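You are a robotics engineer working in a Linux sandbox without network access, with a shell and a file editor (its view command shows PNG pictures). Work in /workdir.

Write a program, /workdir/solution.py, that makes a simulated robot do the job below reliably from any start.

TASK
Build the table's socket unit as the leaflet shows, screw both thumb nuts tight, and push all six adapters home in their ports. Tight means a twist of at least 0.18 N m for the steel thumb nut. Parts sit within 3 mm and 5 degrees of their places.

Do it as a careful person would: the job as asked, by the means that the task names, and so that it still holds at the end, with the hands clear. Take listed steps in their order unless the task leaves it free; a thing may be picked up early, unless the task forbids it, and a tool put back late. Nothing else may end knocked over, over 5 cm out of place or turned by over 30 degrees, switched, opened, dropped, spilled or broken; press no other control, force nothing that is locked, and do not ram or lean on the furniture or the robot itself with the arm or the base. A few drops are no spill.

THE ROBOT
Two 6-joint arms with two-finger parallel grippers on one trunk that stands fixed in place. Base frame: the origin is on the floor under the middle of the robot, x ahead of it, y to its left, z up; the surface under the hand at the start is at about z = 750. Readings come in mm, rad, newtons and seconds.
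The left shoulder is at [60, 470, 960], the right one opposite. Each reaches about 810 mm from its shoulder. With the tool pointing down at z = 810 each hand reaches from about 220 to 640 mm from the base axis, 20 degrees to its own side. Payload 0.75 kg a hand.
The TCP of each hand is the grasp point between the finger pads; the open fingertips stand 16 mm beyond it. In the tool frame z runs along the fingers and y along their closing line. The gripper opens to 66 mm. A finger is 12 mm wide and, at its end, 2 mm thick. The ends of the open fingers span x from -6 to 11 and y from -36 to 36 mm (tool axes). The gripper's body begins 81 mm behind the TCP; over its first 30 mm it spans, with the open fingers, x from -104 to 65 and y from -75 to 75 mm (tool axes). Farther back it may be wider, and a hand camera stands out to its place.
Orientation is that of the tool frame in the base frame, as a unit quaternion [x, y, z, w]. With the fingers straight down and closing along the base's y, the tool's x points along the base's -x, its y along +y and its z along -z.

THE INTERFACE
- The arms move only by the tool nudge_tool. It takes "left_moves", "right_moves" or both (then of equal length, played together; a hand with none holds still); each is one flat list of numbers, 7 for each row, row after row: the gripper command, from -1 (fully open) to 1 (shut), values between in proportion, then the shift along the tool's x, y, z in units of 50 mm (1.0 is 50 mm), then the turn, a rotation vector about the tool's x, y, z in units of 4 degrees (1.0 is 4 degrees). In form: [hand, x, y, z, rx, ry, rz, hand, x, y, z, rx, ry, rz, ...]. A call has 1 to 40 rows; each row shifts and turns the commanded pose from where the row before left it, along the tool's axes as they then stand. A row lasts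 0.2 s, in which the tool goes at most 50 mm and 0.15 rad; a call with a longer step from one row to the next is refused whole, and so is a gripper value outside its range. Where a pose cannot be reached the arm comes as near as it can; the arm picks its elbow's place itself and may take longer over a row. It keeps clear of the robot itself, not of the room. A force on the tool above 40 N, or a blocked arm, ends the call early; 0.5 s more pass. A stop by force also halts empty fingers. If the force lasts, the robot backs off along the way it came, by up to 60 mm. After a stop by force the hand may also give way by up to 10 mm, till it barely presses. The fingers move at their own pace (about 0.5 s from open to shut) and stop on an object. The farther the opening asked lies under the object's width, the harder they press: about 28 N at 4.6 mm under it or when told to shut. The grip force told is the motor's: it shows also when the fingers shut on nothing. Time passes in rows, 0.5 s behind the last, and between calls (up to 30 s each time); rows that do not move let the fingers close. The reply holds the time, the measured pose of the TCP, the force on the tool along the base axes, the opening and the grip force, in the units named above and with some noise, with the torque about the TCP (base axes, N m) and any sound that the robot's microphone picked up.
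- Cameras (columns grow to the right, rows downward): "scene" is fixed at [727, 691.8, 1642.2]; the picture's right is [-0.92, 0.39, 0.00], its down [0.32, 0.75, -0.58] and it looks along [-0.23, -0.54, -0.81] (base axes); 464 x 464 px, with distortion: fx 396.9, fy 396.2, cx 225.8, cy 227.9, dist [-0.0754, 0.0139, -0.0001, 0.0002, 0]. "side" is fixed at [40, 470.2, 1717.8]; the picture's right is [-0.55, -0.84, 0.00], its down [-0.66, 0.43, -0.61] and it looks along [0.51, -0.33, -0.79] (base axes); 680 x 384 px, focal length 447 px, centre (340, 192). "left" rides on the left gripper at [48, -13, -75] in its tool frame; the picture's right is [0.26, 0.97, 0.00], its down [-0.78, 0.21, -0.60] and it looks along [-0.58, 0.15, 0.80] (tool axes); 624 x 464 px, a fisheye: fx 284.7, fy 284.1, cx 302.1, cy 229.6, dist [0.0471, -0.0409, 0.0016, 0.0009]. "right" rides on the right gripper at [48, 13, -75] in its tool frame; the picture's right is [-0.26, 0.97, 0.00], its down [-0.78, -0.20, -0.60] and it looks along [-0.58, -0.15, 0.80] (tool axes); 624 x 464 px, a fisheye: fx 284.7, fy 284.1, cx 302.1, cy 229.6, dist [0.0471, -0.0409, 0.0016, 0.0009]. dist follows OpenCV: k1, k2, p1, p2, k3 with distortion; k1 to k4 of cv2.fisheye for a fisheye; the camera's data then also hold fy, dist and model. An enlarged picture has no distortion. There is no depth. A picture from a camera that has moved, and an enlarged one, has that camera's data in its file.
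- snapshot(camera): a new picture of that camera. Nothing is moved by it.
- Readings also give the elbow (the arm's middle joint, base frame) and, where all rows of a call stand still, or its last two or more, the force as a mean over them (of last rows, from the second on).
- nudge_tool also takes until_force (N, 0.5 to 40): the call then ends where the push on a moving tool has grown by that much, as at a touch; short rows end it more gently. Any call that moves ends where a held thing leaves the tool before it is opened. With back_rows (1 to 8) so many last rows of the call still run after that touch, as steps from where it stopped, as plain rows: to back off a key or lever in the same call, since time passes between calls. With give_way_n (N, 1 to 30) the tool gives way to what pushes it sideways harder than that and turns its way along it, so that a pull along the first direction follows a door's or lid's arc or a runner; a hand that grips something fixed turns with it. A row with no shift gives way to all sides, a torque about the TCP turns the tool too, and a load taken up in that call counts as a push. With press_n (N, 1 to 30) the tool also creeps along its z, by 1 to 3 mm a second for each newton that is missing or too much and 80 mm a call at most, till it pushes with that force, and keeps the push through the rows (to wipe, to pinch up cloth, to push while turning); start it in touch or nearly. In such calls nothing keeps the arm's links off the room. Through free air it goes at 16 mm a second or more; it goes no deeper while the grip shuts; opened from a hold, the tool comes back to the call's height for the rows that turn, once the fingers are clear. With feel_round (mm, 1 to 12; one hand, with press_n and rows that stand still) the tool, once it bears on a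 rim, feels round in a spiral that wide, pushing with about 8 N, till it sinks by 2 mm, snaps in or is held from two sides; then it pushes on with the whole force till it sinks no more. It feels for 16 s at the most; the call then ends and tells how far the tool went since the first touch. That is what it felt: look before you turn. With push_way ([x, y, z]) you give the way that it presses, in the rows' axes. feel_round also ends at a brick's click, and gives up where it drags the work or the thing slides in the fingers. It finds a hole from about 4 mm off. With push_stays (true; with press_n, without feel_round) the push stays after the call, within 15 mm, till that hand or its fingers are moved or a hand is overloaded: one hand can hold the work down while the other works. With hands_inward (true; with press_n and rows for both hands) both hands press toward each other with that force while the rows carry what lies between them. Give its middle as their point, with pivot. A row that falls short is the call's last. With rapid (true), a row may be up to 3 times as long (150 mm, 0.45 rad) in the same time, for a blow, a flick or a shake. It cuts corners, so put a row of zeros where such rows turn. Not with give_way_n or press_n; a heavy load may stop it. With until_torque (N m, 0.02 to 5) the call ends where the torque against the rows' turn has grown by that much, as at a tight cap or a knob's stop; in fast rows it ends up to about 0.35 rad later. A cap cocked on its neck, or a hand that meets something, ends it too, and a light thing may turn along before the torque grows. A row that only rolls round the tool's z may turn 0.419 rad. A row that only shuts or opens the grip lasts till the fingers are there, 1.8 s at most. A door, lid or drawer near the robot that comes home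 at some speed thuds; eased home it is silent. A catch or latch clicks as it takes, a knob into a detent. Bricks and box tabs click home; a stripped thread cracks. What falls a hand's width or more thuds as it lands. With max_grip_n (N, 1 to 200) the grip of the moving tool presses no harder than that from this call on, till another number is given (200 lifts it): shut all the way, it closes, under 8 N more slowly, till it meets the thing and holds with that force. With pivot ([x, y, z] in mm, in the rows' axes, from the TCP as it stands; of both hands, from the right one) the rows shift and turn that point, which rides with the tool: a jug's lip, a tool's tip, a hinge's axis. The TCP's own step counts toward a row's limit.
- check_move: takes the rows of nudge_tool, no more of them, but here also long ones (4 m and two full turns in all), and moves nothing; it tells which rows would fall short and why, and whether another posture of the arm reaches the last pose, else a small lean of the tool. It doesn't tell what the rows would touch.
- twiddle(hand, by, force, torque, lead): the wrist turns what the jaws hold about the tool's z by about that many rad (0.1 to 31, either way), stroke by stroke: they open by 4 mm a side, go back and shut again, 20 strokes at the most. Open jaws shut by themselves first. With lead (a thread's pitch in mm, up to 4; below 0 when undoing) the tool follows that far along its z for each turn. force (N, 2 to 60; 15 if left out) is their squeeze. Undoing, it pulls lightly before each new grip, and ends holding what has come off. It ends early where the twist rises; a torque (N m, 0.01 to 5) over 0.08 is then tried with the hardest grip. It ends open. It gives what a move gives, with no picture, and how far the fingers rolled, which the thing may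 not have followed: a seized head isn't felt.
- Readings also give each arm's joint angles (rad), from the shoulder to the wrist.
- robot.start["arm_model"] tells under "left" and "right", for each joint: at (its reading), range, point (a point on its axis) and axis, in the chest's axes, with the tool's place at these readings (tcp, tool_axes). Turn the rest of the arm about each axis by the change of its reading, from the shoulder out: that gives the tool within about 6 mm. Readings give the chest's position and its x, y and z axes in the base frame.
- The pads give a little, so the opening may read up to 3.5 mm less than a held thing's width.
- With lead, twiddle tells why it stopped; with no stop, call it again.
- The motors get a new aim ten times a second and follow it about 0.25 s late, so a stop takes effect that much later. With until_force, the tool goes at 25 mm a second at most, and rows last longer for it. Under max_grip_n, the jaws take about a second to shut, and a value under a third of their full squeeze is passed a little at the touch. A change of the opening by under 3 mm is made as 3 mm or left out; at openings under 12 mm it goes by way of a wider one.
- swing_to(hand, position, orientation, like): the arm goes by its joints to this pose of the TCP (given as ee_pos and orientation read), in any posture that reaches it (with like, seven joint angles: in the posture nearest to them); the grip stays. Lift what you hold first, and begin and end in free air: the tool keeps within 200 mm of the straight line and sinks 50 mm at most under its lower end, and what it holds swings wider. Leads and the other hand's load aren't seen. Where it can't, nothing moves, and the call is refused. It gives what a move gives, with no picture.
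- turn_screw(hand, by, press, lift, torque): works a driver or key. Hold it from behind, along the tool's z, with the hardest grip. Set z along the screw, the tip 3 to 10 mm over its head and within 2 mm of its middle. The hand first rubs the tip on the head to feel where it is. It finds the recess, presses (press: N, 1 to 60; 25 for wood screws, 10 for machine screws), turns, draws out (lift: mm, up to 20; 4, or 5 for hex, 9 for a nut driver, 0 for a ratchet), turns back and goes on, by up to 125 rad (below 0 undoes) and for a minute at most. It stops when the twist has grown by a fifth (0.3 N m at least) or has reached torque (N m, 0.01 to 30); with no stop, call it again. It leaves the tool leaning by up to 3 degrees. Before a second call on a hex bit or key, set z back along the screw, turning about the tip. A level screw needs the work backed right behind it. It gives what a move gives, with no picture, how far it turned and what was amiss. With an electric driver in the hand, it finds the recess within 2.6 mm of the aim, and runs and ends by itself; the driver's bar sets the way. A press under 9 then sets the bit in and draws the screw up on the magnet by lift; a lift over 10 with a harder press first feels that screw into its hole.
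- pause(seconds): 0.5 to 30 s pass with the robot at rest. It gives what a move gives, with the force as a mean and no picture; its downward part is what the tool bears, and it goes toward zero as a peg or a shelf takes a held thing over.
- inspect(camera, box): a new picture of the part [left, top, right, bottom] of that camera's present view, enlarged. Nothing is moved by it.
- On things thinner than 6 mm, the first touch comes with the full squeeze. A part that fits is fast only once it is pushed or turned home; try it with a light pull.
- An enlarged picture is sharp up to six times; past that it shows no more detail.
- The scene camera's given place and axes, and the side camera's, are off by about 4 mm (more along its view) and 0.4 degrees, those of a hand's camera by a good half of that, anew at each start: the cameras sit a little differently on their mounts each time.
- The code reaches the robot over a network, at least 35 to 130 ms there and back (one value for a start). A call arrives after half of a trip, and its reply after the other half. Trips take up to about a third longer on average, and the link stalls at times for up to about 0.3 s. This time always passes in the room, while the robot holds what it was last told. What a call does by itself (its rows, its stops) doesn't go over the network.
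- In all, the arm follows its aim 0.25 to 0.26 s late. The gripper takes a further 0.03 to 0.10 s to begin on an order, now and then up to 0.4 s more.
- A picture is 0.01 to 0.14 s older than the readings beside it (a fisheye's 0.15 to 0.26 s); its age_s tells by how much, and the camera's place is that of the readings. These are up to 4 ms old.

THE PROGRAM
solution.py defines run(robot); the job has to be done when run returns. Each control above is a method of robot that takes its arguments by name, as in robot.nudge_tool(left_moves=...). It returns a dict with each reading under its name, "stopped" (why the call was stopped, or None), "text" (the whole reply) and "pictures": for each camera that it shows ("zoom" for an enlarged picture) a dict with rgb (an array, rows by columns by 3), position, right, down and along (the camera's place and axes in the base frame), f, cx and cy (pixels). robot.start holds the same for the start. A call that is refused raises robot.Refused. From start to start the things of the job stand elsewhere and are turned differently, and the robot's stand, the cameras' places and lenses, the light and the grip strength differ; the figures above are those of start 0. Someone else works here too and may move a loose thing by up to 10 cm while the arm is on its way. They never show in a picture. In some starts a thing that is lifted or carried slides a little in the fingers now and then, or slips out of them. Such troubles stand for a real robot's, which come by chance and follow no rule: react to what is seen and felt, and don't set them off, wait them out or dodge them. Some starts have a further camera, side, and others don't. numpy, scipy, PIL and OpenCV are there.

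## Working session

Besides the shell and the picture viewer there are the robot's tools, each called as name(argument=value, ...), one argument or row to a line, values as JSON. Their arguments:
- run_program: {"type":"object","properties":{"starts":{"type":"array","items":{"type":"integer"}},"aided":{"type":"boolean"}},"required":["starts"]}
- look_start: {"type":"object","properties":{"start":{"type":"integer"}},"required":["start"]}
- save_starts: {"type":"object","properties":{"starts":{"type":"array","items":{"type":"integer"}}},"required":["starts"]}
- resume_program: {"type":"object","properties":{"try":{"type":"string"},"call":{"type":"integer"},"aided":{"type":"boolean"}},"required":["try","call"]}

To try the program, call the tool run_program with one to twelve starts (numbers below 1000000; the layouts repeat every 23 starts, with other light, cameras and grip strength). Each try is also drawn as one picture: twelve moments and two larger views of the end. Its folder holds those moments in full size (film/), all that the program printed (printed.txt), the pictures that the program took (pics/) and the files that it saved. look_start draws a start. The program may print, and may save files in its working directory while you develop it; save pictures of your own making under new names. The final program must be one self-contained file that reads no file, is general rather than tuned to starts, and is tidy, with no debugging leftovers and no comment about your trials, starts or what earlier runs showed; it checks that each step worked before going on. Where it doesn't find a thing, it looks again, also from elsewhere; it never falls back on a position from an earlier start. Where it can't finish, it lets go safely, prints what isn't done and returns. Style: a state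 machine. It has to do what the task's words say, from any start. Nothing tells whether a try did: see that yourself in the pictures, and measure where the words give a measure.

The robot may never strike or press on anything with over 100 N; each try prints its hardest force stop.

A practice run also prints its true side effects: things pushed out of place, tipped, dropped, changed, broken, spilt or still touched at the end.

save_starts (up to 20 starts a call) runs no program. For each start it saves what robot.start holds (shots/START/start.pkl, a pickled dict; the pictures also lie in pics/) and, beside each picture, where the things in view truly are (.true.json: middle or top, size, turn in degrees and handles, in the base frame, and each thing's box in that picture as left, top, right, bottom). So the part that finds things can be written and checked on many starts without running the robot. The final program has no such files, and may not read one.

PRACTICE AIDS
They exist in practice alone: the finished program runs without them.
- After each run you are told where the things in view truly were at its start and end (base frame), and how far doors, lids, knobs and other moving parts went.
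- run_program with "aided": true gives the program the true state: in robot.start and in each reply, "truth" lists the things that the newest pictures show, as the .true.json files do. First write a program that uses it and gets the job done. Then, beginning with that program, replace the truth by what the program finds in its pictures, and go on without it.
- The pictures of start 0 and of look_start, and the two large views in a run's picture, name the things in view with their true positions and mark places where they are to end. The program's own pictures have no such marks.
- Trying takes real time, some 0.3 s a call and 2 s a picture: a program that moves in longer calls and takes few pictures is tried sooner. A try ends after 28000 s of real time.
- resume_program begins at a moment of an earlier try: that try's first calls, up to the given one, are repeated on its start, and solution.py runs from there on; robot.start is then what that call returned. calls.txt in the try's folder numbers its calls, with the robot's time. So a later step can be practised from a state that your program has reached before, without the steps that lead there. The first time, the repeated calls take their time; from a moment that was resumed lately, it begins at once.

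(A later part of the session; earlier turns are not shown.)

```bash
cd /workdir; cat src/75_lookout.py; cat dev/whole.py dev/res.py
```

```text
# ---------------------------------------------------------------- finding things

WORK_AREA = (250, -600, TABLE_Z + 20), (830, 600, TABLE_Z + 20)
LABEL_PLACES = [(490, 0), (490, 110), (490, -110), (570, 0), (410, 0)]


def tone_map(rgb, tone):
    """From 0 to 1: how well colours suit a part."""
    hue, depth = hue_and_depth(rgb)
    if tone in HUES:
        return likeness(hue, depth, tone)
    value, plain = rgb.mean(-1), np.clip((0.3 - depth) / 0.1, 0, 1)
    if tone == "white":
        return plain * np.clip((value - 1.08) / 0.15, 0, 1)
    return plain if tone == "steel" else np.clip((0.62 - value) / 0.15, 0, 1)


def local_mean(values, weights, sigma):
    blurred = [cv2.GaussianBlur(image.astype(np.float32), (0, 0), sigma) for image in (values * weights, weights)]
    return blurred[0] / (blurred[1] + 0.05)


def promising_spots(view, part, free, most):
    """The free points of a view from above that look most like the part, with table round them."""
    size, value = min(0.25 * part.radius, 16) / view.step, view.rgb.mean(2)
    plain = tone_map(view.rgb, "steel")
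    table = local_mean(plain * (value > 0.45), free, 25 / view.step)
    if part.kind == "nut":
        tone = 3.5 * np.sqrt(np.abs(cv2.cornerMinEigenVal(np.minimum(value, 1.5), 7))) * local_mean(plain, free, 2 * size) ** 3
        score = local_mean(tone, free, size)
    else:
        tone = tone_map(view.rgb, part.tone)
        score = local_mean(tone, free, size) - local_mean(tone, free, 0.75 * part.radius / view.step)
    whole = cv2.erode(view.seen.astype(np.uint8), np.ones((13, 13), np.uint8))
    score *= whole * np.clip((table - 0.15) / 0.25, 0, 1)
    points, weights, score, spots = view.points[free], tone[free] ** 2, score[free], []
    while len(spots) < most and score.max(initial=0) > 0.28:
        peak = spot = points[score.argmax()]
        for _ in range(5):
            close = np.linalg.norm(points - spot, axis=1) < 1.1 * part.radius
            spot = np.average(points[close], axis=0, weights=weights[close] + 1e-6)
        spots.append(spot)
        score[close | (np.linalg.norm(points - peak, axis=1) < 20)] = 0
    return spots


def body_points(part, pose):
    low, high = part.shape.boxes[0]
    return apply(pose, grid(0.8 * low + 0.2 * high, 0.2 * low + 0.8 * high, 0.2 * part.radius))


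def looks_like(picture, part, pose, solids):
    """Whether the picture has a part's colour where it would be in this pose, but not round it."""
    def colours_at(points):
        colours = picture.colours(picture.pixels(points)[None])[0][picture.shows(points, solids)]
        return colours * (1.2 if part.tone == "white" else 1)

    inside = colours_at(body_points(part, pose))
    outside = colours_at(apply(pose, part.middle) + 1.2 * part.radius * np.c_[WAYS, np.zeros(len(WAYS))])
    if len(inside) == 0 or tone_map(inside, part.tone).mean() < 0.45:
        return False
    if part.tone not in HUES or len(outside) == 0:
        return True
    as_bright = outside.max(1) > 0.65 * np.median(inside.max(1))
    return (tone_map(outside, part.tone) * as_bright).mean() < 0.25


def enough_support(part):
    """The share of its edges that has to be found before a part counts as recognised."""
    return 0.64 if part.tone in HUES else 0.74 if part.kind == "nut" else 0.85


class Lookout(Bench):
    """Finds the housing and the parts with the hands' cameras."""

    def go_to_view(self, arm, poses, costs):
        """Takes a hand to the cheapest of the poses that is clear, and returns its number."""
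        costs = costs + 0.12 * effort(arm.joints, arm.joints_for(poses))
        index = first_clear(poses, costs, self.obstacles(), self.balls(arm), 22)
        if index is None:
            raise Blocked("no viewpoint is clear")
        self.travel(arm, poses[index])
        return index

    def find_housing(self, arm):
        """Looks for the housing's row of labels."""
        for x, y in LABEL_PLACES:
            poses, ways = viewpoints(arm, np.array([x, y * arm.side, TABLE_Z]), 330, 0.45)
            self.go_to_view(arm, poses, 1.2 * ways[:, 2] + 0.36 * np.abs((poses @ arm.mount)[:, 0, 0]))
            picture = self.rig.picture(arm)
            best = self.fit_by_labels(picture, [planes for part in self.lying() for planes in part.solids()])
            if best.support > 0.7:
                if self.housing is None:
                    self.calibration.restart(shift(*best.pose[:2, 3], TABLE_Z) @ turn(Z, heading(best.pose[:3, 0])))
                self.learn_housing(picture, best)
                return
        raise Trouble("the housing wasn't found")

    def calibrate(self, arm):
        """Looks at the housing from the places that tell most about this arm's errors."""
        self.find_housing(arm)
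        sightings, visited = 0, [arm.joints]
        for _ in range(8):
            poses, ways = viewpoints(arm, apply(self.housing, (-50 * arm.side, 0, 15)), 240)
            poses = poses[ways[:, 2] < -0.6]
            joints = arm.joints_for(poses)
            gains = np.array([self.calibration.gain(arm, angles) for angles in joints])
            again = sum(effort(earlier, joints) < 1.0 for earlier in visited)
            self.go_to_view(arm, poses, 5 * again - gains)
            visited.append(arm.joints)
            picture = self.rig.picture(arm, apply(self.housing, HOUSING_CORNERS))
            sightings += self.fit_housing(picture, least=0.84) is not None
            if sightings == 4:
                break
        self.fixtures = [(self.housing @ pose, low, high) for pose, low, high in LEAFLET_BOXES]

    def overviews(self, arm, cells):
        """Tool poses over the table, and how well each shows each of the cells."""
        targets = grid((330, -120 * arm.side, TABLE_Z), (730, 480 * arm.side, TABLE_Z), 140)
        poses = np.concatenate([viewpoints(arm, target, 330, 0.45)[0][::7] for target in targets])
        camera, solids = arm.camera, box_solids(self.fixtures)
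        fingers = [planes_in(inverse(arm.mount), planes) for planes in finger_solids(FULL_OPENING)]
        rims = (cells[:, None] + 30 * np.array([X, -X, Y, -Y])).reshape(-1, 3)
        qualities = []
        for pose in poses @ arm.mount:
            local, rays = apply(inverse(pose), rims), pose[:3, 3] - cells
            seen = camera.inside(camera.project(local), 20) & ~hidden(np.zeros(3), local, fingers)
            seen = seen.reshape(-1, 4).all(1) & ~hidden(pose[:3, 3], cells, solids)
            distance = np.linalg.norm(rays, axis=1)
            qualities.append(seen * np.clip((rays[:, 2] / distance - 0.5) / 0.25, 0, 1) * np.clip((560 - distance) / 160, 0, 1))
        return poses, np.array(qualities)

    def look_for(self, parts, near=None, views=14):
        """Goes from view to view over the table, at first round a point, till the parts are found."""
        cells = grid(*WORK_AREA, 58)
        wish = np.where(cells[:, 0] > 340, 1.0, 0.15)
        if near is not None:
            wish = 0.1 * wish + 4 * np.exp(-((cells - near)[:, :2] ** 2).sum(1) / 120 ** 2)
        options = {arm: self.overviews(arm, cells) for arm in self.arms}
        last = None
        for _ in range(views):
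            if all(part.pose is not None for part in parts):
                break
            arm = max(self.arms, key=lambda arm: (options[arm][1] @ wish).max() * (1.6 if arm is last else 1))
            poses, qualities = options[arm]
            arm.set_grip(FULL_OPENING)
            gains = qualities @ wish
            index = self.go_to_view(arm, poses, -3 * gains / gains.max())
            self.search_view(arm)
            wish, last = wish * (1 - 0.9 * qualities[index]), arm
            qualities[np.linalg.norm(poses[:, :3, 3] - poses[index, :3, 3], axis=1) < 50] *= 0.3

    def search_view(self, arm):
        """Takes a closer look at each spot in view that may be a missing part."""
        picture = self.rig.picture(arm)
        view, tried = Overhead(picture, (540, 0, TABLE_Z + 1), 620, 2.0), []
        for part in sorted(self.missing(), key=lambda part: (part.tone not in HUES, part.kind != "hood", part.kind == "nut")):
            for spot in promising_spots(view, part, self.unexplained(view), 2):
                if part.pose is None and not any(tone == part.tone and norm(spot - other) < 20 for tone, other in tried):
                    tried.append((part.tone, spot))
                    self.identify(arm, spot, [other for other in self.missing() if other.tone == part.tone])

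    def unexplained(self, view):
        """The cells of a view from above that are seen well, and show nothing known."""
        rays = view.points - view.picture.pose[:3, 3]
        near = (np.linalg.norm(rays, axis=2) < 560) & (unit(rays)[..., 2] < -0.5)
        near &= ((view.points > np.subtract(WORK_AREA[0], 50)) & (view.points < np.add(WORK_AREA[1], 40))).all(2)
        boxes = self.fixed_boxes() + [box for part in self.lying() for box in part.placed_boxes()]
        return near & (cv2.erode(view.shown(box_solids(boxes, 2)).astype(np.uint8), np.ones((5, 5), np.uint8)) > 0)

    def missing(self):
        return [part for part in self.parts if part.pose is None and all(arm.load is not part for arm in self.arms)]

    def identify(self, arm, spot, parts):
        """Finds out which of the parts, if any, lies between the camera and a spot of the table."""
        middle = toward(spot, (arm.tool @ arm.mount)[:3, 3], TABLE_Z + 25)
        half = max(1.5 * part.radius + 18 for part in parts)
        part, fit = self.recognise(self.rig.picture(arm, middle + half * np.array([X, -X, Y, -Y])), spot, parts)
        if part is not None:
            part.pose, part.sure = fit.pose, False
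        return part

    def recognise(self, picture, spot, parts):
        """The part that fits best over a spot, with its fit. The likelier ways of lying are tried first."""
        best, solids = (0.0, None, NO_FIT), self.solids()
        for rank in range(3):
            for part in {part.kind: part for part in reversed(parts)}.values():
                poses = [moved(pose, toward(spot, picture.pose[:3, 3], apply(pose, part.middle)[2]) * (1, 1, 0))
                         for pose in part.ways_of_lying()[rank]]
                if poses:
                    fit = self.fit_lying(picture, part, poses, leaning=rank == 1)
                    margin = fit.support - enough_support(part) - (0.0, 0.04, 0.12)[rank]
                    if margin > best[0] and fit.count > 25 and looks_like(picture, part, fit.pose, solids):
                        best = (margin, part, fit)
            if best[1] is not None and (best[2].support > 0.88 or best[1].kind != "plug"):
                break
        _, part, fit = best
        if part is None or picture.shows(body_points(part, fit.pose), solids).mean() < (0.5 if part.kind == "hood" else 0.7):
            return None, NO_FIT
        return part, fit

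    def fit_lying(self, picture, part, poses, leaning):
        reach, degrees = 0.6 * part.radius + 10, (7.0, 7.0, 4.0) if leaning else (0.7, 0.7, 4.0)
        fit = self.fit_part(picture, part, poses, reach, degrees, 4.0, 5)
        if part.kind == "hood" and fit.support > 0.5:
            fit = self.fit_part(picture, part, [fit.pose, fit.pose @ HALF_TURN], reach, degrees, 4.0, fine=True)
        return fit

    def go_near(self, part):
        """Takes the nearer hand to where its camera has a clear and close view of a part."""
        arm = min(self.arms, key=lambda arm: norm(arm.shoulder - part.centre))
        options = [viewpoints(arm, part.centre, distance + 0.7 * part.radius, 0.45) for distance in (170, 220, 280)]
        poses, ways = (np.concatenate(rows) for rows in zip(*options))
        poses, ways = poses[ways[:, 2] < -0.6], ways[ways[:, 2] < -0.6]
        eyes = (poses @ arm.mount)[:, :3, 3]
        costs = np.linalg.norm(eyes - part.centre, axis=1) / 80 + ((ways[:, 2] + 0.88) / 0.15) ** 2
        for point in body_points(part, part.pose)[::7]:
            costs += 0.3 * hidden(point, eyes, self.solids(part))
        arm.set_grip(FULL_OPENING)
        self.go_to_view(arm, poses, costs)
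        return arm

    def in_plain_view(self, arm, part):
        camera = arm.tool @ arm.mount
        ray, corners = part.centre - camera[:3, 3], apply(part.pose, part.middle + 1.3 * (part.corners - part.middle))
        local = apply(inverse(camera), corners)
        fingers = [planes_in(inverse(arm.mount), planes) for planes in finger_solids(arm.opening)]
        return (norm(ray) < 260 + part.radius and unit(ray)[2] < -0.7 and arm.camera.inside(arm.camera.project(local), 20).all()
                and not hidden(np.zeros(3), local, fingers).any()
                and hidden(camera[:3, 3], body_points(part, part.pose), self.solids(part)).mean() < 0.1)

    @staticmethod
    def in_reach_of_view(arm, part):
        return part.kind != "hood" and norm(apply(arm.tool, (0, 0, HOVER)) - part.centre) < 45

    def confirm(self):
        """Recognises each newly found part once more from close by, and forgets it if it isn't there."""
        while doubtful := [part for part in self.lying() if not part.sure]:
            first = max(doubtful, key=lambda part: part.centre[1])
            arm = self.go_near(first)
            for part in doubtful:
                if part is first or self.in_plain_view(arm, part):
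                    spot, part.pose = toward(part.centre, (arm.tool @ arm.mount)[:3, 3], TABLE_Z), None
                    found = self.identify(arm, spot, [other for other in self.missing() if other.tone == part.tone])
                    if found is not None:
                        found.sure = True

    def find(self, parts, near=None):
        for _ in range(3):
            if any(part.pose is None for part in parts):
                self.look_for(parts, near)
                self.confirm()

    def survey(self):
        self.find(self.parts)
        for tray in self.trays:
            tray.place_under(self.lying())
        self.surveyed = True
import sys; sys.path.insert(0,'/workdir/dev')
from tr import *
@logged
def run(robot):
    spy=Spy(robot); job=Job(spy); drive(job,spy,lambda j:j.state=='choose')
    if robot.start.get('truth'): report(job.hands,layout_of(spy))
    drive(job,spy)
"res.py run ck [stop-expression]: writes a resume script as solution.py"
import sys
run,n=sys.argv[1],int(sys.argv[2]); stop=sys.argv[3] if len(sys.argv)>3 else 'False'
open('/workdir/solution.py','w').write(f'''import sys; sys.path.insert(0,'/workdir/dev')
from tr import *
@logged
def run(robot):
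    job=reload_job({run!r},{n}); spy=Spy(robot,{n}); job.reviewed=bool(job.reviewed); drive(job,spy,lambda j:{stop})
''')
```

```bash
cd /workdir; cat src/40_arm.py
```

```text
# ---------------------------------------------------------------- the arms

TABLE_Z = 750.0
UPPER_ARM, UPPER_BEND, FOREARM, HAND = np.hypot(60, 300), np.arctan2(60, 300), 300.0, 199.7
JOINT_LOW = np.array([-1.7, -1.2, 0.50, -2.2, 0.18, -2.9])
JOINT_HIGH = np.array([2.2, 1.205, 2.60, 2.2, 2.10, 2.9])
SAG = np.array([0, -41e-6, -25e-6, 0, 0, 0])
FRICTION = np.array([1.0, 12.0, 4.5, 2.5, 3.5, 4.5]) / 1000
STIFFNESS = np.array([80.0, 260.0, 260.0, 70.0, 100.0, 30.0]) * 1000
FULL_OPENING = 66.0


def hand_pointing(yaw, tilt=0.0):
    """The tool with its -x toward yaw, and its fingers tilted that way from straight down."""
    return turn(Z, yaw) @ turn(Y, -tilt) @ frame(np.diag([-1.0, 1.0, -1.0]))


class Arm:
    """One arm: its geometry, its readings, the errors learnt so far, and what it was last told."""

    def __init__(self, name, start):
        self.name = name
        self.side = 1 if name == "left" else -1
        self.shoulder = np.array([60.0, 470.0 * self.side, 960.0])
        self.signs = np.array([-self.side, 1, 1, -self.side, 1, -self.side])
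        self.offsets, self.mount_error = np.zeros(6), np.zeros(6)
        self.slack = np.array([-FRICTION, FRICTION])
        self.read(start)
        self.camera = Picture(start["pictures"][name])
        self.told_mount = inverse(self.told) @ self.camera.told_pose
        self.aim, self.aim_joints, self.ways = self.told, self.readings, np.ones(6, int)
        self.aim_known = False
        self.grip = -1.0
        self.load = self.grasp = self.load_in_view = self.first_in_view = None

    def read(self, reply):
        name = self.name
        self.told = frame(Rotation.from_quat(reply[name + "_orientation"]).as_matrix(), reply[name + "_ee_pos"])
        coarse = np.delete(np.array(reply[name + "_joint angles"], float), 2)
        self.readings = coarse + np.clip(np.nan_to_num(self.joints_for(self.told) - coarse), -0.001, 0.001)
        self.opening, self.squeeze = reply[name + "_width"], reply[name + "_grasp_force"]
        self.force = np.array(reply.get(name + "_mean force", reply[name + "_wrist_force"]))
        self.torque = np.array(reply[name + "_wrist_torque"])

    def chain(self, joints):
        """The tool's pose, a point on each joint's axis, and the axes."""
        angles = joints * self.signs
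        waist = rot(Z * angles[0])
        upper = waist @ rot(Y * angles[1])
        fore = upper @ rot(Y * angles[2])
        rolled = fore @ rot(Z * angles[3])
        hand = rolled @ rot(Y * angles[4])
        elbow = self.shoulder + upper @ (60, 0, 300)
        wrist = elbow + FOREARM * fore[:, 2]
        tool = frame(hand @ rot(Z * angles[5]), wrist + HAND * hand[:, 2])
        axes = np.array([Z, waist[:, 1], waist[:, 1], fore[:, 2], rolled[:, 1], hand[:, 2]]) * self.signs[:, None]
        return tool, np.array([self.shoulder, self.shoulder, elbow, wrist, wrist, wrist]), axes

    def pose_at(self, joints):
        return self.chain(joints)[0]

    def twists(self, joints):
        """How the hand moves with each joint, as columns in the room's axes."""
        _, points, axes = self.chain(joints)
        return np.r_[axes.T, np.cross(points, axes).T]

    def joints_for(self, poses):
        """The joint angles for one tool pose or a stack of them; not a number out of reach."""
        wrist = poses[..., :3, 3] - HAND * poses[..., :3, 2] - self.shoulder
        waist, out = np.arctan2(wrist[..., 1], wrist[..., 0]), np.hypot(wrist[..., 0], wrist[..., 1])
        cosine = ((wrist ** 2).sum(-1) - UPPER_ARM ** 2 - FOREARM ** 2) / (2 * UPPER_ARM * FOREARM)
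        bend = np.arccos(np.where(np.abs(cosine) <= 1, cosine, np.nan))
        upper = np.arctan2(out, wrist[..., 2]) - np.arctan2(FOREARM * np.sin(bend), UPPER_ARM + FOREARM * cosine)
        c, s, cw, sw = np.cos(upper + bend), np.sin(upper + bend), np.cos(waist), np.sin(waist)
        fore = np.array([[c * cw, c * sw, -s], [-sw, cw, 0 * s], [s * cw, s * sw, c]])
        m = np.einsum("ij...,...jk->ik...", fore, poses[..., :3, :3])
        angles = [waist, upper - UPPER_BEND, bend + UPPER_BEND, np.arctan2(m[1, 2], m[0, 2]),
                  np.arccos(np.clip(m[2, 2], -1, 1)), np.arctan2(m[2, 1], -m[2, 0])]
        return np.stack(angles, -1) * self.signs

    def room_left(self, poses):
        """How far, in radians, the joints stay inside their working ranges; below 0 out of them."""
        readings = self.joints_for(poses) - self.offsets
        return np.nan_to_num(np.minimum(readings - JOINT_LOW, JOINT_HIGH - readings), nan=-1.0).min(-1)

    def correction(self, readings):
        """Takes poses as the robot tells them to where they truly are."""
        return self.pose_at(readings + self.offsets) @ inverse(self.pose_at(readings))

    @property
    def joints(self):
        return self.readings + self.offsets

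    @property
    def tool(self):
        return self.correction(self.readings) @ self.told

    @property
    def mount(self):
        return self.told_mount @ small_move(self.mount_error)

    def sag(self, joints):
        tool, points, axes = self.chain(joints)
        return SAG * (np.cross(apply(tool, (0, 0, -100)) - points, -Z) * axes).sum(1)

    def lead(self, joints, ways):
        """How far the motors' aim has to lie from the angles at which the joints are to come to rest."""
        return self.sag(joints) + self.slack[ways, np.arange(6)] - self.offsets

    def bend(self, joints, force, point):
        """How much farther the aim has to lie for the hand to push with a force at a point of the room."""
        return self.twists(joints).T @ np.r_[np.cross(point, force), force] / STIFFNESS

    def learn_slack(self, which):
        miss = np.clip(self.aim_joints - self.joints - self.lead(self.joints, self.ways), -0.02, 0.02) * which
        self.slack += 0.25 * miss
        self.slack[self.ways, np.arange(6)] += 0.3 * miss

        """Sets the opening for the rows to come; an opening of 0 grips."""
        self.grip = float(np.clip(1 - 2 * opening / FULL_OPENING, -1, 1))


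class Calibration:
    """Learns the joints' offsets, the cameras' seats and the housing's place from sightings of the housing."""

    ARM_DOUBT = np.r_[rad([1.2, 1.2, 1.2, 2.5, 2.5, 2.5]), rad([0.3] * 3), 1.5, 1.5, 3.0]
    HOUSING_DOUBT = np.r_[rad([0.02, 0.02, 6.0]), 40.0, 40.0, 0.2]
    UNEXPLAINED = 0.12, 0.4

    def __init__(self, arms):
        self.arms = arms
        self.covariance = np.diag(np.r_[self.ARM_DOUBT, self.ARM_DOUBT, self.HOUSING_DOUBT] ** 2)
        self.count = 0
        self.restart(None)

    def restart(self, housing, degrees=0.0, mm=0.0):
        """Goes on from what has been learnt so far, with a housing that may have slid about this pose."""
        self.housing = self.first_housing = housing
        self.covariance[24:, 24:] += np.diag([0, 0, rad(degrees), mm, mm, 0]) ** 2
        self.weights = np.linalg.inv(self.covariance)
        self.first_errors = self._errors()
        self.sightings = []

    def _errors(self):
        return np.concatenate([np.r_[arm.offsets, arm.mount_error] for arm in self.arms])

    def _camera(self, arm, readings, told_camera):
        """A hand camera's pose, and how it depends on the unknowns."""
        pose = arm.correction(readings) @ told_camera @ small_move(arm.mount_error)
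        slope = np.zeros((6, 30))
        first = 12 * self.arms.index(arm)
        slope[:, first:first + 12] = np.c_[arm.twists(readings + arm.offsets), adjoint(pose)]
        return pose, slope

    def _against_housing(self, slope):
        return slope - np.c_[np.zeros((6, 24)), adjoint(self.housing)]

    def place(self, picture):
        """Sets where a hand camera's picture was taken from, and how sure that is."""
        picture.pose, slope = self._camera(picture.arm, picture.readings, picture.told_pose)
        rest = spread(picture.pose, *self.UNEXPLAINED)
        picture.doubt = slope @ self.covariance @ slope.T + rest
        if self.housing is not None:
            slope = self._against_housing(slope)
            picture.housing_doubt = slope @ self.covariance @ slope.T + rest

    def gain(self, arm, joints):
        """How much a sighting from these joint angles would tell."""
        readings = joints - arm.offsets
        camera, slope = self._camera(arm, readings, arm.pose_at(readings) @ arm.told_mount)
        slope, noise = self._against_housing(slope), spread(camera, *self.UNEXPLAINED)
        return np.linalg.slogdet(np.eye(6) + slope @ self.covariance @ slope.T @ np.linalg.inv(noise))[1] / 2

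    def add(self, picture, fit):
        outward = adjoint(picture.pose)
        information = outward.T @ fit.evidence @ outward + 1e-6 * np.eye(6)
        noise = np.linalg.inv(information) + spread(np.eye(4), *self.UNEXPLAINED)
        self.sightings.append((picture.arm, picture.readings, picture.told_pose,
                               inverse(picture.pose) @ fit.pose, np.linalg.inv(noise)))
        self.count += 1
        for _ in range(3):
            self._improve()
        self.place(picture)

    def _improve(self):
        state = np.r_[self._errors() - self.first_errors, twist_of(inverse(self.first_housing) @ self.housing)]
        normal, pull = self.weights.copy(), -self.weights @ state
        for index, (arm, readings, told_camera, seen, information) in enumerate(self.sightings):
            camera, slope = self._camera(arm, readings, told_camera)
            slope = adjoint(inverse(camera)) @ self._against_housing(slope)
            miss = twist_of(inverse(camera) @ self.housing @ inverse(seen))
            newest = index == len(self.sightings) - 1
            trust = 1.0 if newest and self.count < 9 else 1 / (1 + miss @ information @ miss / 40)
            normal += trust * slope.T @ information @ slope
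            pull += trust * slope.T @ information @ miss
        self.covariance = np.linalg.inv(normal)
        step = self.covariance @ pull
        for arm, part in zip(self.arms, (step[:12], step[12:24])):
            arm.offsets, arm.mount_error = arm.offsets + part[:6], arm.mount_error + part[6:]
        self.housing = self.housing @ small_move(step[24:])


class Blocked(Exception):
    """A move was stopped or couldn't be made."""


def eased(count):
    """Parts of a way, one for each row, that begin and end gently."""
    speeds = np.minimum(np.minimum(np.arange(1, count + 1), np.arange(count, 0, -1)) / 2.5, 1.0)
    return np.cumsum(speeds) / speeds.sum()


def row_count(mm, radians, speed, spin):
    need = max(mm / speed, radians / spin)
    return int(np.ceil(need + 1.7)) if need > 1.2 else 1 + int(need > 0.4) + int(need > 0.8)


class Rig:
    """Moves the arms and takes the pictures. Poses are true ones, as far as the calibration knows."""

    def __init__(self, robot):
        self.robot = robot
        self.reply = robot.start
        self.sounds = []
        self.left, self.right = self.arms = [Arm(name, robot.start) for name in ("left", "right")]
        self.calibration = Calibration(self.arms)

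    def call(self, control, **arguments):
        try:
            self.reply = getattr(self.robot, control)(**arguments)
        except self.robot.Refused as refusal:
            raise Blocked(f"{control} was refused: {refusal}") from refusal
        for arm in self.arms:
            if arm.name + "_ee_pos" in self.reply:
                arm.read(self.reply)
            if arm.name + " hand out of reach" in self.reply["text"]:
                arm.aim_known = False
        if self.reply.get("heard"):
            self.sounds.append(str(self.reply["heard"]))
        return self.reply

    def snapped(self):
        return any("snap" in sound or "click" in sound for sound in self.sounds)

    def picture(self, arm, points=None, widest=200):
        """A picture from a hand's camera; if points are given, enlarged round them."""
        if points is None:
            data = self.call("snapshot", camera=arm.name)["pictures"][arm.name]
        else:
            pixels = arm.camera.project(apply(inverse(arm.tool @ arm.mount), points))
            low, high = pixels.min(0), pixels.max(0)
            half = np.clip((high - low).max() / 2 + 14, 54, widest)
            middle = np.clip((low + high) / 2, half, arm.camera.size - half)
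            box = [int(v) for v in (*middle - half, *middle + half)]
            data = self.call("inspect", camera=arm.name, box=box)["pictures"]["zoom"]
        picture = Picture(data)
        picture.arm, picture.readings = arm, arm.readings
        picture.blockers = [planes_in(inverse(arm.mount), planes) for planes in finger_solids(arm.opening)]
        self.calibration.place(picture)
        return picture

    def sync(self, arm, joints=None):
        """Gives the arm an absolute aim, so that rows start from a known one. Without joints it rests where it is."""
        joints = arm.joints if joints is None else joints
        aim_joints = joints - arm.offsets + arm.sag(joints) + arm.slack.mean(0)
        aim = arm.pose_at(aim_joints)
        self.call("swing_to", hand=arm.name, position=aim[:3, 3].tolist(),
                  orientation=Rotation.from_matrix(aim[:3, :3]).as_quat().tolist(),
                  like=np.insert(aim_joints, 2, 0).tolist())
        arm.aim, arm.aim_joints, arm.aim_known = aim, aim_joints, not self.reply["stopped"]

    @staticmethod
    def rows_through(arm, aims):
        """Rows that lead the arm's aim through these joint angles."""
        rows = []
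        for joints in aims:
            pose = arm.pose_at(joints)
            step = inverse(arm.aim) @ pose
            count = int(max(norm(step[:3, 3]) / 49, norm(rotvec(step)) / 0.147)) + 1
            for k in range(count):
                part = inverse(between(np.eye(4), step, k / count)) @ between(np.eye(4), step, (k + 1) / count)
                rows.append([arm.grip, *part[:3, 3] / 50, *rotvec(part) / rad(4)])
            arm.aim, arm.aim_joints = pose, joints
        return rows

    def play(self, arm, rows, rest=0, **options):
        """Plays rows, then some that stand still. Returns why they were stopped, if they were."""
        rows = rows + [[arm.grip] + [0.0] * 6] * rest
        for first in range(0, len(rows), 40):
            moves = {arm.name + "_moves": np.ravel(rows[first:first + 40]).tolist()}
            if self.call("nudge_tool", **moves, **options)["stopped"]:
                arm.aim_known = False
                break
        return self.reply["stopped"]

    def follow(self, arm, path, rest=0, free=True):
        """Takes the arm along a path of joint angles, with a lead against weight and friction.

        free tells that it is to end in touch with nothing."""
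        if not arm.aim_known:
            self.sync(arm)
        aims, first = [], arm.joints
        last = first
        for joints in path:
            turned = np.abs(joints - last) > 0.0015
            arm.ways = np.where(turned, joints > last, arm.ways).astype(int)
            last = np.where(turned, joints, last)
            aims.append(joints + arm.lead(joints, arm.ways))
        stopped = self.play(arm, self.rows_through(arm, aims), rest)
        if stopped and free:
            raise Blocked(stopped)
        if free and arm.aim_known:
            arm.learn_slack(np.abs(path[-1] - first) > 0.003)
        return stopped

    @staticmethod
    def line(arm, start, goal, speed=30.0, spin=0.1):
        """The joint angles along a straight way of the tool."""
        step = inverse(start) @ goal
        parts = eased(row_count(norm(step[:3, 3]), norm(rotvec(step)), speed, spin))
        path = arm.joints_for(np.array([between(start, goal, part) for part in parts]))
        if np.isnan(path).any() or np.abs(np.diff(np.r_[[arm.joints_for(start)], path], axis=0)).max() > 1.0:
            raise Blocked("a straight way is out of reach")
        return list(path)

    @staticmethod
    def sweep(arm, start, goal):
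        """The joint angles along an even turn of all joints."""
        poses = [arm.pose_at(start + (goal - start) * part) for part in np.linspace(0, 1, 7)]
        steps = [inverse(a) @ b for a, b in zip(poses, poses[1:])]
        mm, radians = max(norm(step[:3, 3]) for step in steps), max(norm(rotvec(step)) for step in steps)
        return [start + (goal - start) * part for part in eased(row_count(6 * mm, 6 * radians, 46, 0.138))]

    def glide(self, arm, goal, speed=30.0, rest=0, free=True):
        return self.follow(arm, self.line(arm, arm.tool, goal, speed), rest, free)

    def press(self, arm, goal, newtons, point, count=4):
        """Aims so that the tool, once it is in the goal, pushes straight down through a point of the room."""
        if not arm.aim_known:
            self.sync(arm)
        joints, lower = arm.joints_for(np.array([goal, moved(goal, -Z)]))
        if np.isnan(joints + lower).any():
            raise Blocked("a push is out of reach")
        arm.ways = np.where(np.abs(lower - joints) > 2e-4, lower > joints, arm.ways).astype(int)
        aim = joints + arm.lead(joints, arm.ways) + arm.bend(joints, -newtons * Z, point)
        aims = [arm.aim_joints + (aim - arm.aim_joints) * (k + 1) / count for k in range(count)]
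        return self.play(arm, self.rows_through(arm, aims), 2)

    def wind(self, arm, start, path, newtons, rest=0, **options):
        """Turns what the hand grips along a path of joint angles, leaning on it from above all the way."""
        aims = []
        for last, joints in zip([start, *path], path):
            turned = (np.abs(joints - last) > 2e-4) & (np.arange(6) != 1)
            arm.ways = np.where(turned, joints > last, arm.ways).astype(int)
            point = apply(arm.pose_at(joints), (0, 0, 10))
            aims.append(joints + arm.lead(joints, arm.ways) + arm.bend(joints, -newtons * Z, point))
        return self.play(arm, self.rows_through(arm, aims), rest, **options)

    def feel(self, arm, newtons, radius):
        """Lowers the tool till it bears, and feels round for a way in."""
        self.play(arm, [], 2, press_n=newtons, feel_round=radius, push_way=(-arm.told[2, :3]).tolist())
        arm.aim_known = False

    def set_opening(self, arm, opening):
        arm.set_grip(opening)
        self.play(arm, [], 1)
```

```bash
cd /workdir; cat src/50_room.py; cat dev/tr.py dev/ed.py build.py; ls runs | tail -20; df -h /workdir | tail -1
```

```text
# ---------------------------------------------------------------- keeping clear of things

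def grid(low, high, step):
    axes = [np.linspace(a, b, int(np.ceil(abs(b - a) / step)) + 1) for a, b in zip(low, high)]
    return np.array(list(itertools.product(*axes)))


def balls_filling(low, high, radius):
    """Rows (x, y, z, radius) of balls that line a box from inside."""
    low, high = np.add(low, 0.8 * radius), np.subtract(high, 0.8 * radius)
    points = grid(low, np.maximum(low, high), 1.3 * radius)
    points = points[(np.isclose(points, low) | np.isclose(points, np.maximum(low, high))).any(1)]
    return np.c_[points, np.full(len(points), radius)]


def finger_balls():
    """One finger, its y counted outward from half the opening."""
    levels = [16, -39, -50, -60, -81]
    outline = np.array([(-5.5, 6.5, 0, 2.5), (-20, 19, 3, 20), (-24, 28, 5.5, 23), (-25, 29, 6, 23), (-19, 19, 7, 23)])
    balls = []
    for z in (15, 12, 9, 6, 2, -2, -7, -12, -18, -25, -33, -42, -52, -63, -74):
        x0, x1, y0, y1 = (np.interp(-z, -np.array(levels), column) for column in outline.T)
        radius = (y1 - y0) / 2
        for x in np.linspace(x0 + radius, x1 - radius, int(np.ceil((x1 - x0) / max(1.5 * radius, 3.5)))):
            balls.append((x, (y0 + y1) / 2, z, radius))
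    return np.array(balls)


FINGER_BALLS = finger_balls()
BODY_BALLS = np.concatenate([
    balls_filling((-28, -75, -105), (28, 75, -81), 10), balls_filling((43, -26, -98), (66, 26, -69), 8),
    balls_filling((-116, -32, -138), (-62, 32, -83), 12), balls_filling((-70, -30, -150), (50, 30, -95), 20),
    balls_filling((-45, -50, -235), (45, 50, -105), 28)])


def hand_balls(opening):
    finger = FINGER_BALLS + (0, opening / 2, 0, 0)
    return np.concatenate([finger, finger * (1, -1, 1, 1), BODY_BALLS])


def box_balls(pose, low, high, radius=3.0):
    balls = balls_filling(low, high, min(radius, 0.5 * np.subtract(high, low).min()))
    return np.c_[apply(pose, balls[:, :3]), balls[:, 3]]


class Obstacles:
    """Boxes, each given as (pose, low corner, high corner), and the table top."""

    def __init__(self, boxes, table=True):
        self.table = table
        self.halves = [np.subtract(high, low) / 2 for _, low, high in boxes]
        self.inward = [inverse(pose @ shift(*np.add(low, high) / 2)) for pose, low, high in boxes]

    def gaps(self, poses, balls, enough=30.0):
        """For each pose, the least gap between the balls that ride with it and any obstacle, up to enough."""
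        poses = np.reshape(poses, (-1, 4, 4))
        points = balls[:, :3] @ poses[:, :3, :3].transpose(0, 2, 1) + poses[:, None, :3, 3]
        radii = np.broadcast_to(balls[:, 3], points.shape[:2])
        lowest = points[..., 2] - radii
        gaps = np.minimum(lowest.min(1) - TABLE_Z, enough) if self.table else np.full(len(poses), enough)
        owner = np.broadcast_to(np.arange(len(poses))[:, None], radii.shape).ravel()
        points, radii, lowest = points.reshape(-1, 3), radii.ravel(), lowest.ravel()
        for inward, half in zip(self.inward, self.halves):
            top = inverse(inward)[2, 3] + np.abs(inward[:3, 2]) @ half
            near = np.nonzero(lowest < top + enough)[0]
            beyond = np.abs(apply(inward, points[near])) - half
            close = beyond.max(1) < enough + radii[near]
            beyond, near = beyond[close], near[close]
            distance = np.linalg.norm(np.maximum(beyond, 0), axis=1) + np.minimum(beyond.max(1), 0)
            np.minimum.at(gaps, owner[near], distance - radii[near])
        return gaps


def route(arm, start, goal, obstacles, balls, margin=14.0):
    """Joint angles to pass through from start to goal, keeping the balls clear of the obstacles; or None."""
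    end_gaps = obstacles.gaps([arm.pose_at(start), arm.pose_at(goal)], balls)

    def clear(a, b):
        count = int(np.abs(b - a) @ (30, 30, 25, 10, 12, 8)) + 3
        poses = np.array([arm.pose_at(a + (b - a) * part) for part in np.linspace(0, 1, count)])
        need = np.full(count, margin)
        for end, gap in zip((start, goal), end_gaps):
            away = np.linalg.norm(poses[:, :3, 3] - arm.pose_at(end)[:3, 3], axis=1)
            need = np.minimum(need, gap - 1 + 0.1 * away)
        return (obstacles.gaps(poses, balls) >= need).all()

    def raised(joints, amount):
        return np.maximum(joints - amount * np.array([0, 1.0, -0.35, 0, -0.5, 0]), JOINT_LOW)

    def drawn_in(joints):
        return np.r_[joints[0], 0.0, 1.55, 0.0, 1.45, joints[5]]

    ways = [[]]
    for amount in (0.1, 0.2, 0.35):
        ways += [[raised((start + goal) / 2, amount)], [raised(start, amount), raised(goal, amount)]]
    for amount in (0.1, 0.25):
        ways.append([raised(start, amount), drawn_in(start), drawn_in(goal), raised(goal, amount)])
    for way in ways:
        stops = [start, *way, goal]
        if all(clear(a, b) for a, b in zip(stops, stops[1:])):
            return stops
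    return None


VIEW_TURNS = np.array([hand_pointing(rad(yaw), rad(tilt)) @ turn(X, rad(lean))
                       for yaw in range(0, 360, 15) for tilt in range(-55, 46, 10) for lean in (-20, 0, 20)])


def viewpoints(arm, target, distance, upward=0.15):
    """Tool poses within reach from which the camera has the target a little above its middle."""
    cameras = VIEW_TURNS @ arm.mount
    ways = unit(cameras[:, :3, 2] - upward * cameras[:, :3, 1])
    cameras[:, :3, 3] = target - distance * ways
    poses = cameras @ inverse(arm.mount)
    keep = arm.room_left(poses) > 0.05
    return poses[keep], ways[keep]


def effort(start, joints):
    """About how many seconds it takes to go from the joint angles start to others."""
    return np.linalg.norm((joints - start) * (2.6, 2.4, 1.9, 1.4, 1.4, 1.4), axis=-1)


def first_clear(poses, costs, obstacles, balls, margin):
    """The number of the cheapest pose that keeps the margin, or None."""
    order = np.argsort(costs)
    order = order[np.isfinite(costs[order])]
    for first in range(0, len(order), 12):
        batch = order[first:first + 12]
        good = batch[obstacles.gaps(poses[batch], balls, margin + 1) >= margin]
        if len(good):
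            return good[0]
    return None
"tracing harness round the real program"
from world import *
import functools,copy
def deg(T): return np.degrees(rotvec(T))
def txt(r): return ' | '.join(l for l in r['text'].split('\n') if l and not any(l.startswith(k) for k in('left_','right_','chest','time_s','stops so far','left joints','right joints')))[:150]
def now(): return '%6.1f'%G.get('t',0)
def relseat(b,arm):
    if arm.load is None: return ''
    W=arm.tool@b.hold(arm); S=G.get('seat')
    if S is None or norm(S[:2,3]-W[:2,3])>25: return 'at '+str(W[:3,3].round())
    return 'rel '+fp(inverse(S)@W)
def tru(b,part,pose=None):
    spy=G['spy']; pose=part.pose if pose is None else pose
    if not getattr(spy,'things',None) or pose is None: return ''
    lo,hi=part.corners.min(0),part.corners.max(0); c=apply(pose,(lo+hi)/2)
    t=min(spy.things,key=lambda t:norm(np.subtract(t['centre'],c))); return f"TRUE {t['name']} {t['centre']} y{t['yaw']} t{t['tilt']}"
def wrap_(cls,name,after):
    f=getattr(cls,name); f=getattr(f,'__wrapped__',f)
    @functools.wraps(f)
    def g(s,*a,**k):
        r=f(s,*a,**k); after(s,r,*a,**k); return r
    setattr(cls,name,g)
def addfit(picture,shape,pose):
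    if getattr(picture,'kept',None) is not None and pose is not None: G['pics'][picture.kept].fits.append((shape,pose))
def trunut(): return ''
def install():
    def on_call(s,r,control,**k):
        G['t']=r.get('time_s') or G.get('t',0); x=txt(r) if control not in('snapshot','inspect') else ''
        if x and G.get('verbose',1): print(now(),'      !',control,x)
    wrap_(Rig,'call',on_call)
    def on_pic(s,P,arm,*a,**k):
        j=G.get('job'); keep(P,f"{j.state} {j.part.name if j.part else ''}" if j else ''); P.kept=len(G['pics'])-1; Q=G['pics'][-1]; Q.fits=[]; Q.arm.load=Q.arm.grasp=None
        Q.rgb=cv2.imencode('.jpg',Q.rgb,[1,95])[1]
    wrap_(Rig,'picture',on_pic)
    B=lambda:G['job'].hands
    def on_part(s,f,P,part,poses,*a,**k):
        addfit(P,part.name,f.pose); print(now(),f'    #{P.kept} {part.name} sup {f.support:.2f} n {f.count} moved',f.pose[:3,3]-poses[0][:3,3],deg(f.pose@inverse(poses[0])).round(1),tru(s,part,f.pose))
    wrap_(Bench,'fit_part',on_part)
    f0=getattr(Bench.fit_load,'__wrapped__',Bench.fit_load)
    def fit_load(s,P,*a,**k):
        arm=P.arm; old=s.hold(arm); f=f0(s,P,*a,**k); d=shift(z=-PAD)@arm.mount@inverse(P.pose)@f.pose@inverse(old)@shift(z=PAD); addfit(P,arm.load.name,f.pose)
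        print(now(),f'    #{P.kept} load sup {f.support:.2f} n {f.count} change',fp(d),'w %.1f'%arm.opening,tru(s,arm.load,f.pose)); return f
    fit_load.__wrapped__=f0; Bench.fit_load=fit_load
    def on_h(s,H,P,*a,**k):
        addfit(P,'housing',H); print(now(),f'    #{P.kept} housing',None if H is None else fp(inverse(s.housing)@H))
    wrap_(Bench,'fit_housing',on_h)
    def on_ident(s,r,arm,spot,parts): print(now(),'  identify',parts[0].tone,spot[:2],'->',[r.name] if r else [])
    wrap_(Lookout,'identify',on_ident)
    wrap_(Lookout,'go_near',lambda s,r,part:print(now(),'  near',part.name))
    wrap_(Lookout,'search_view',lambda s,r,arm:print(now(),'  view',arm.name,(arm.tool@arm.mount)[:3,3].round(),'missing',[p.name for p in s.missing()]))
    def on_seat(s,S,arm,*a,**k): G['seat']=S; print(now(),'    seat',relseat(s,arm))
    wrap_(Hands,'sight_seat',on_seat)
    def on_glide(s,r,arm,goal,speed=30,*a,**k):
        if speed<=6: print(now(),'    crept',(arm.tool[:3,3]-goal[:3,3]).round(1),deg(arm.tool@inverse(goal)).round(1),relseat(B(),arm))
    wrap_(Rig,'glide',on_glide)
    wrap_(Rig,'press',lambda s,r,arm,goal,n,*a,**k:print(now(),f'    press {n}',relseat(B(),arm),'F',arm.force.round()))
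    wrap_(Rig,'feel',lambda s,r,arm,*a,**k:print(now(),'    feel',relseat(B(),arm),'F',arm.force.round()))
    def on_open(s,r,arm,o):
        if o==0: print(now(),f'    shut {arm.opening} {arm.squeeze}')
    wrap_(Rig,'set_opening',on_open)
    def on_wind(s,r,arm,start,path,*a,**k):
        d=arm.tool@inverse(arm.pose_at(path[-1])); print(now(),'    stroke',len(path),'err',(arm.tool[:3,3]-arm.pose_at(path[-1])[:3,3]).round(1),'lag %.1f'%deg(d)[2],'tw %.0f'%(100*twist_felt(arm)),'w',arm.opening,'F',arm.force.round(),trunut())
    wrap_(Rig,'wind',on_wind)
    wrap_(Fitter,'stroke_for',lambda s,r,nut:print(now(),'  strokes',r[0].name,len(r[1]),'tilt %.0f'%np.degrees(np.arccos(-r[1][0,2,2])),'z %.1f'%r[1][0,2,3]))
    wrap_(Fitter,'pull_tight',lambda s,r,arm,tools,fr:print(now(),'  PULL %.0f friction %.0f'%(100*r,100*fr)))
    wrap_(Hands,'height_in_seat',lambda s,r,P,part,seat,most:(addfit(P,part.name,None if r is None else moved(seat,r*Z)),print(now(),f'    #{P.kept} height',None if r is None else round(r,1),tru(s,part,seat))))
    wrap_(Hands,'is_in_place',lambda s,r,arm,part:r or print(now(),'  NOT IN PLACE',part.name))
def sdesc(st):
    T=st.goal@st.grasp.pose; S=st.source@st.grasp.pose; sl=lambda T:f"{np.degrees(np.arccos(-T[2,2].clip(-1,1))):.0f}{'H' if T[2,0]>0 else 'L'}"
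    p=st.part; tw=np.degrees(norm(rotvec(inverse(p.pose)@st.source))) if G['job'].state=='take' else 0
    return f"{'' if p is G['job'].part else 'ASIDE '+p.name+' '}{st.arm.name} w{st.grasp.width:.0f} {sl(S)}{f'~{tw:.0f}' if tw>1 else ''}>{sl(T)} to {st.goal[:2,3].round()}"
def drive(job,spy,stop=lambda job:False):
    os.makedirs('ck',exist_ok=True); G['job']=job; G['spy']=job.hands.rig.robot=spy; install()
    while job.state!='end' and not stop(job):
        if job.state in('choose','insert','tighten','find','review','press_home'):
            os.makedirs('ck',exist_ok=True); pickle.dump(job,open(f'ck/{spy.n:04d}.pkl','wb'))
        if job.state not in('plan','choose'): print(now(),f'[{spy.n}] {job.state.upper()}',job.part.name if job.part else '',sdesc(job.step) if job.state in('take','insert','lay_down') else '')
        try: job.state=getattr(job,job.state)()
        except (Trouble,Blocked,np.linalg.LinAlgError) as t: print(now(),'  TROUBLE',t); job.state=job.note(t)
    pickle.dump(job,open(f'ck/{spy.n:04d}.pkl','wb')); print(now(),f'[{spy.n}] stop',job.state)
def report(b,i):
    T=truth_list(i); E=[]
    for p in b.parts:
        if p.pose is None: print('R MISSING',p.name); continue
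        lo,hi=p.corners.min(0),p.corners.max(0); c=apply(p.pose,(lo+hi)/2); t=min(T,key=lambda t:norm(c-t['centre']))
        E.append((p,t,c-t['centre'],np.degrees(np.arccos(p.pose[2,2].clip(-1,1)))))
    m=np.median([e[2] for e in E],0); print('R shift',m.round(1),'odd:',*[f"{p.name}={t['name']} {(e-m).round()} t{tl:.0f}/{t['tilt']};" for p,t,e,tl in E if norm(e-m)>6 or abs(tl-t['tilt'])>4 or (p.kind=='module')!=('module' in t['name'])])
    print('trays',[None if t.pose is None else fp(t.pose) for t in b.trays],'housing',fp(b.housing))
def reload_job(run,n):
    job=pickle.load(open(f'/workdir/runs/{run}/ck/{n:04d}.pkl','rb')); b=job.hands; b.housing_shape=housing_shape()
    for p,q in zip(b.parts,all_parts()):
        for k,v in q.__dict__.items():
            if k not in p.__dict__ or k in('shape','grasps','boxes','corners','middle','balls','radius','pieces','seats'): p.__dict__[k]=v
    return job
def sub(path,a,b,count=1):
    if not path.startswith('/'):
        import glob; path=glob.glob('/workdir/src/'+path+'*')[0]
    s=open(path).read(); assert a in s,(path,a); open(path,'w').write(s.replace(a,b,count))
def cut(path,a,b,new):
    "replace from marker a up to (not including) marker b; b=None: to the end"
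    if not path.startswith('/'):
        import glob; path=glob.glob('/workdir/src/'+path+'*')[0]
    s=open(path).read(); i=s.index(a); j=len(s) if b is None else s.index(b,i+1); open(path,'w').write(s[:i]+new+s[j:])
import glob,sys
src='\n\n'.join(open(f).read() for f in sorted(glob.glob('/workdir/src/*.py')))
open('/workdir/dev/sol.py','w').write(src)
if 'final' in sys.argv: open('/workdir/solution.py','w').write(src)
026_start87
026_start88
026_start89
026_start90
026_start91
027_start86
028_start86
029_start86
030_start100
030_start101
030_start102
030_start103
030_start92
030_start93
030_start94
030_start95
030_start96
030_start97
030_start98
030_start99
/dev/vda        252G   21G   61G  26% /
```

```bash
cd /workdir; grep -h "TROUBLE" runs/02[2-9]*/printed.txt runs/030*/printed.txt | sed 's/.*TROUBLE//' | sort | uniq -c | sort -rn | head -40; ls runs/030_start92 | head -20; cat dev/st.py
```

```text
calls.txt
ck
film
film.png
log.pkl
log.txt
pics
pics.pkl
printed.txt
solution.py
"st.py RUNprefix: per-run summary of inserts that needed more than one attempt, pulls, end"
import sys,re,glob
for f in sorted(glob.glob(f'/workdir/runs/{sys.argv[1]}*/log.txt'),key=lambda f:int(re.search(r'start(\d+)',f).group(1))):
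    L=open(f).read().split('\n'); out=[]; cur=None; pulls=[]; t=0
    def close():
        if cur and (cur[2]>1 or cur[3]): out.append(f"{cur[0]}@{cur[1]:.0f}:{cur[2]}a{cur[3]}f")
    for l in L:
        m=re.match(r'\s*(\d+\.\d) ',l); t=float(m.group(1)) if m else t
        m=re.search(r'\] ([A-Z_]+) ?(\w+ \w+)?',l)
        if m and re.search(r'\[\d+\] [A-Z]',l):
            if cur: cur[2]-=1
            close(); cur=[m.group(2).replace(' module','M').replace(' plug','P').replace(' nut','N'),t,0,0] if m.group(1)=='INSERT' else None
            if m.group(1)=='PRESS_HOME': out.append('HOME-'+m.group(2).split()[0])
            if m.group(1)=='TIGHTEN': pulls.append('|')
        if cur and '    seat ' in l: cur[2]+=1
        if cur and '    feel ' in l: cur[3]+=1
        m=re.search(r'PULL (-?\d+)',l)
        if m: pulls.append(m.group(1))
    print(f.split('/')[-2][4:],f'{t:.0f}s',' '.join(out),' PULLS',' '.join(pulls))
```

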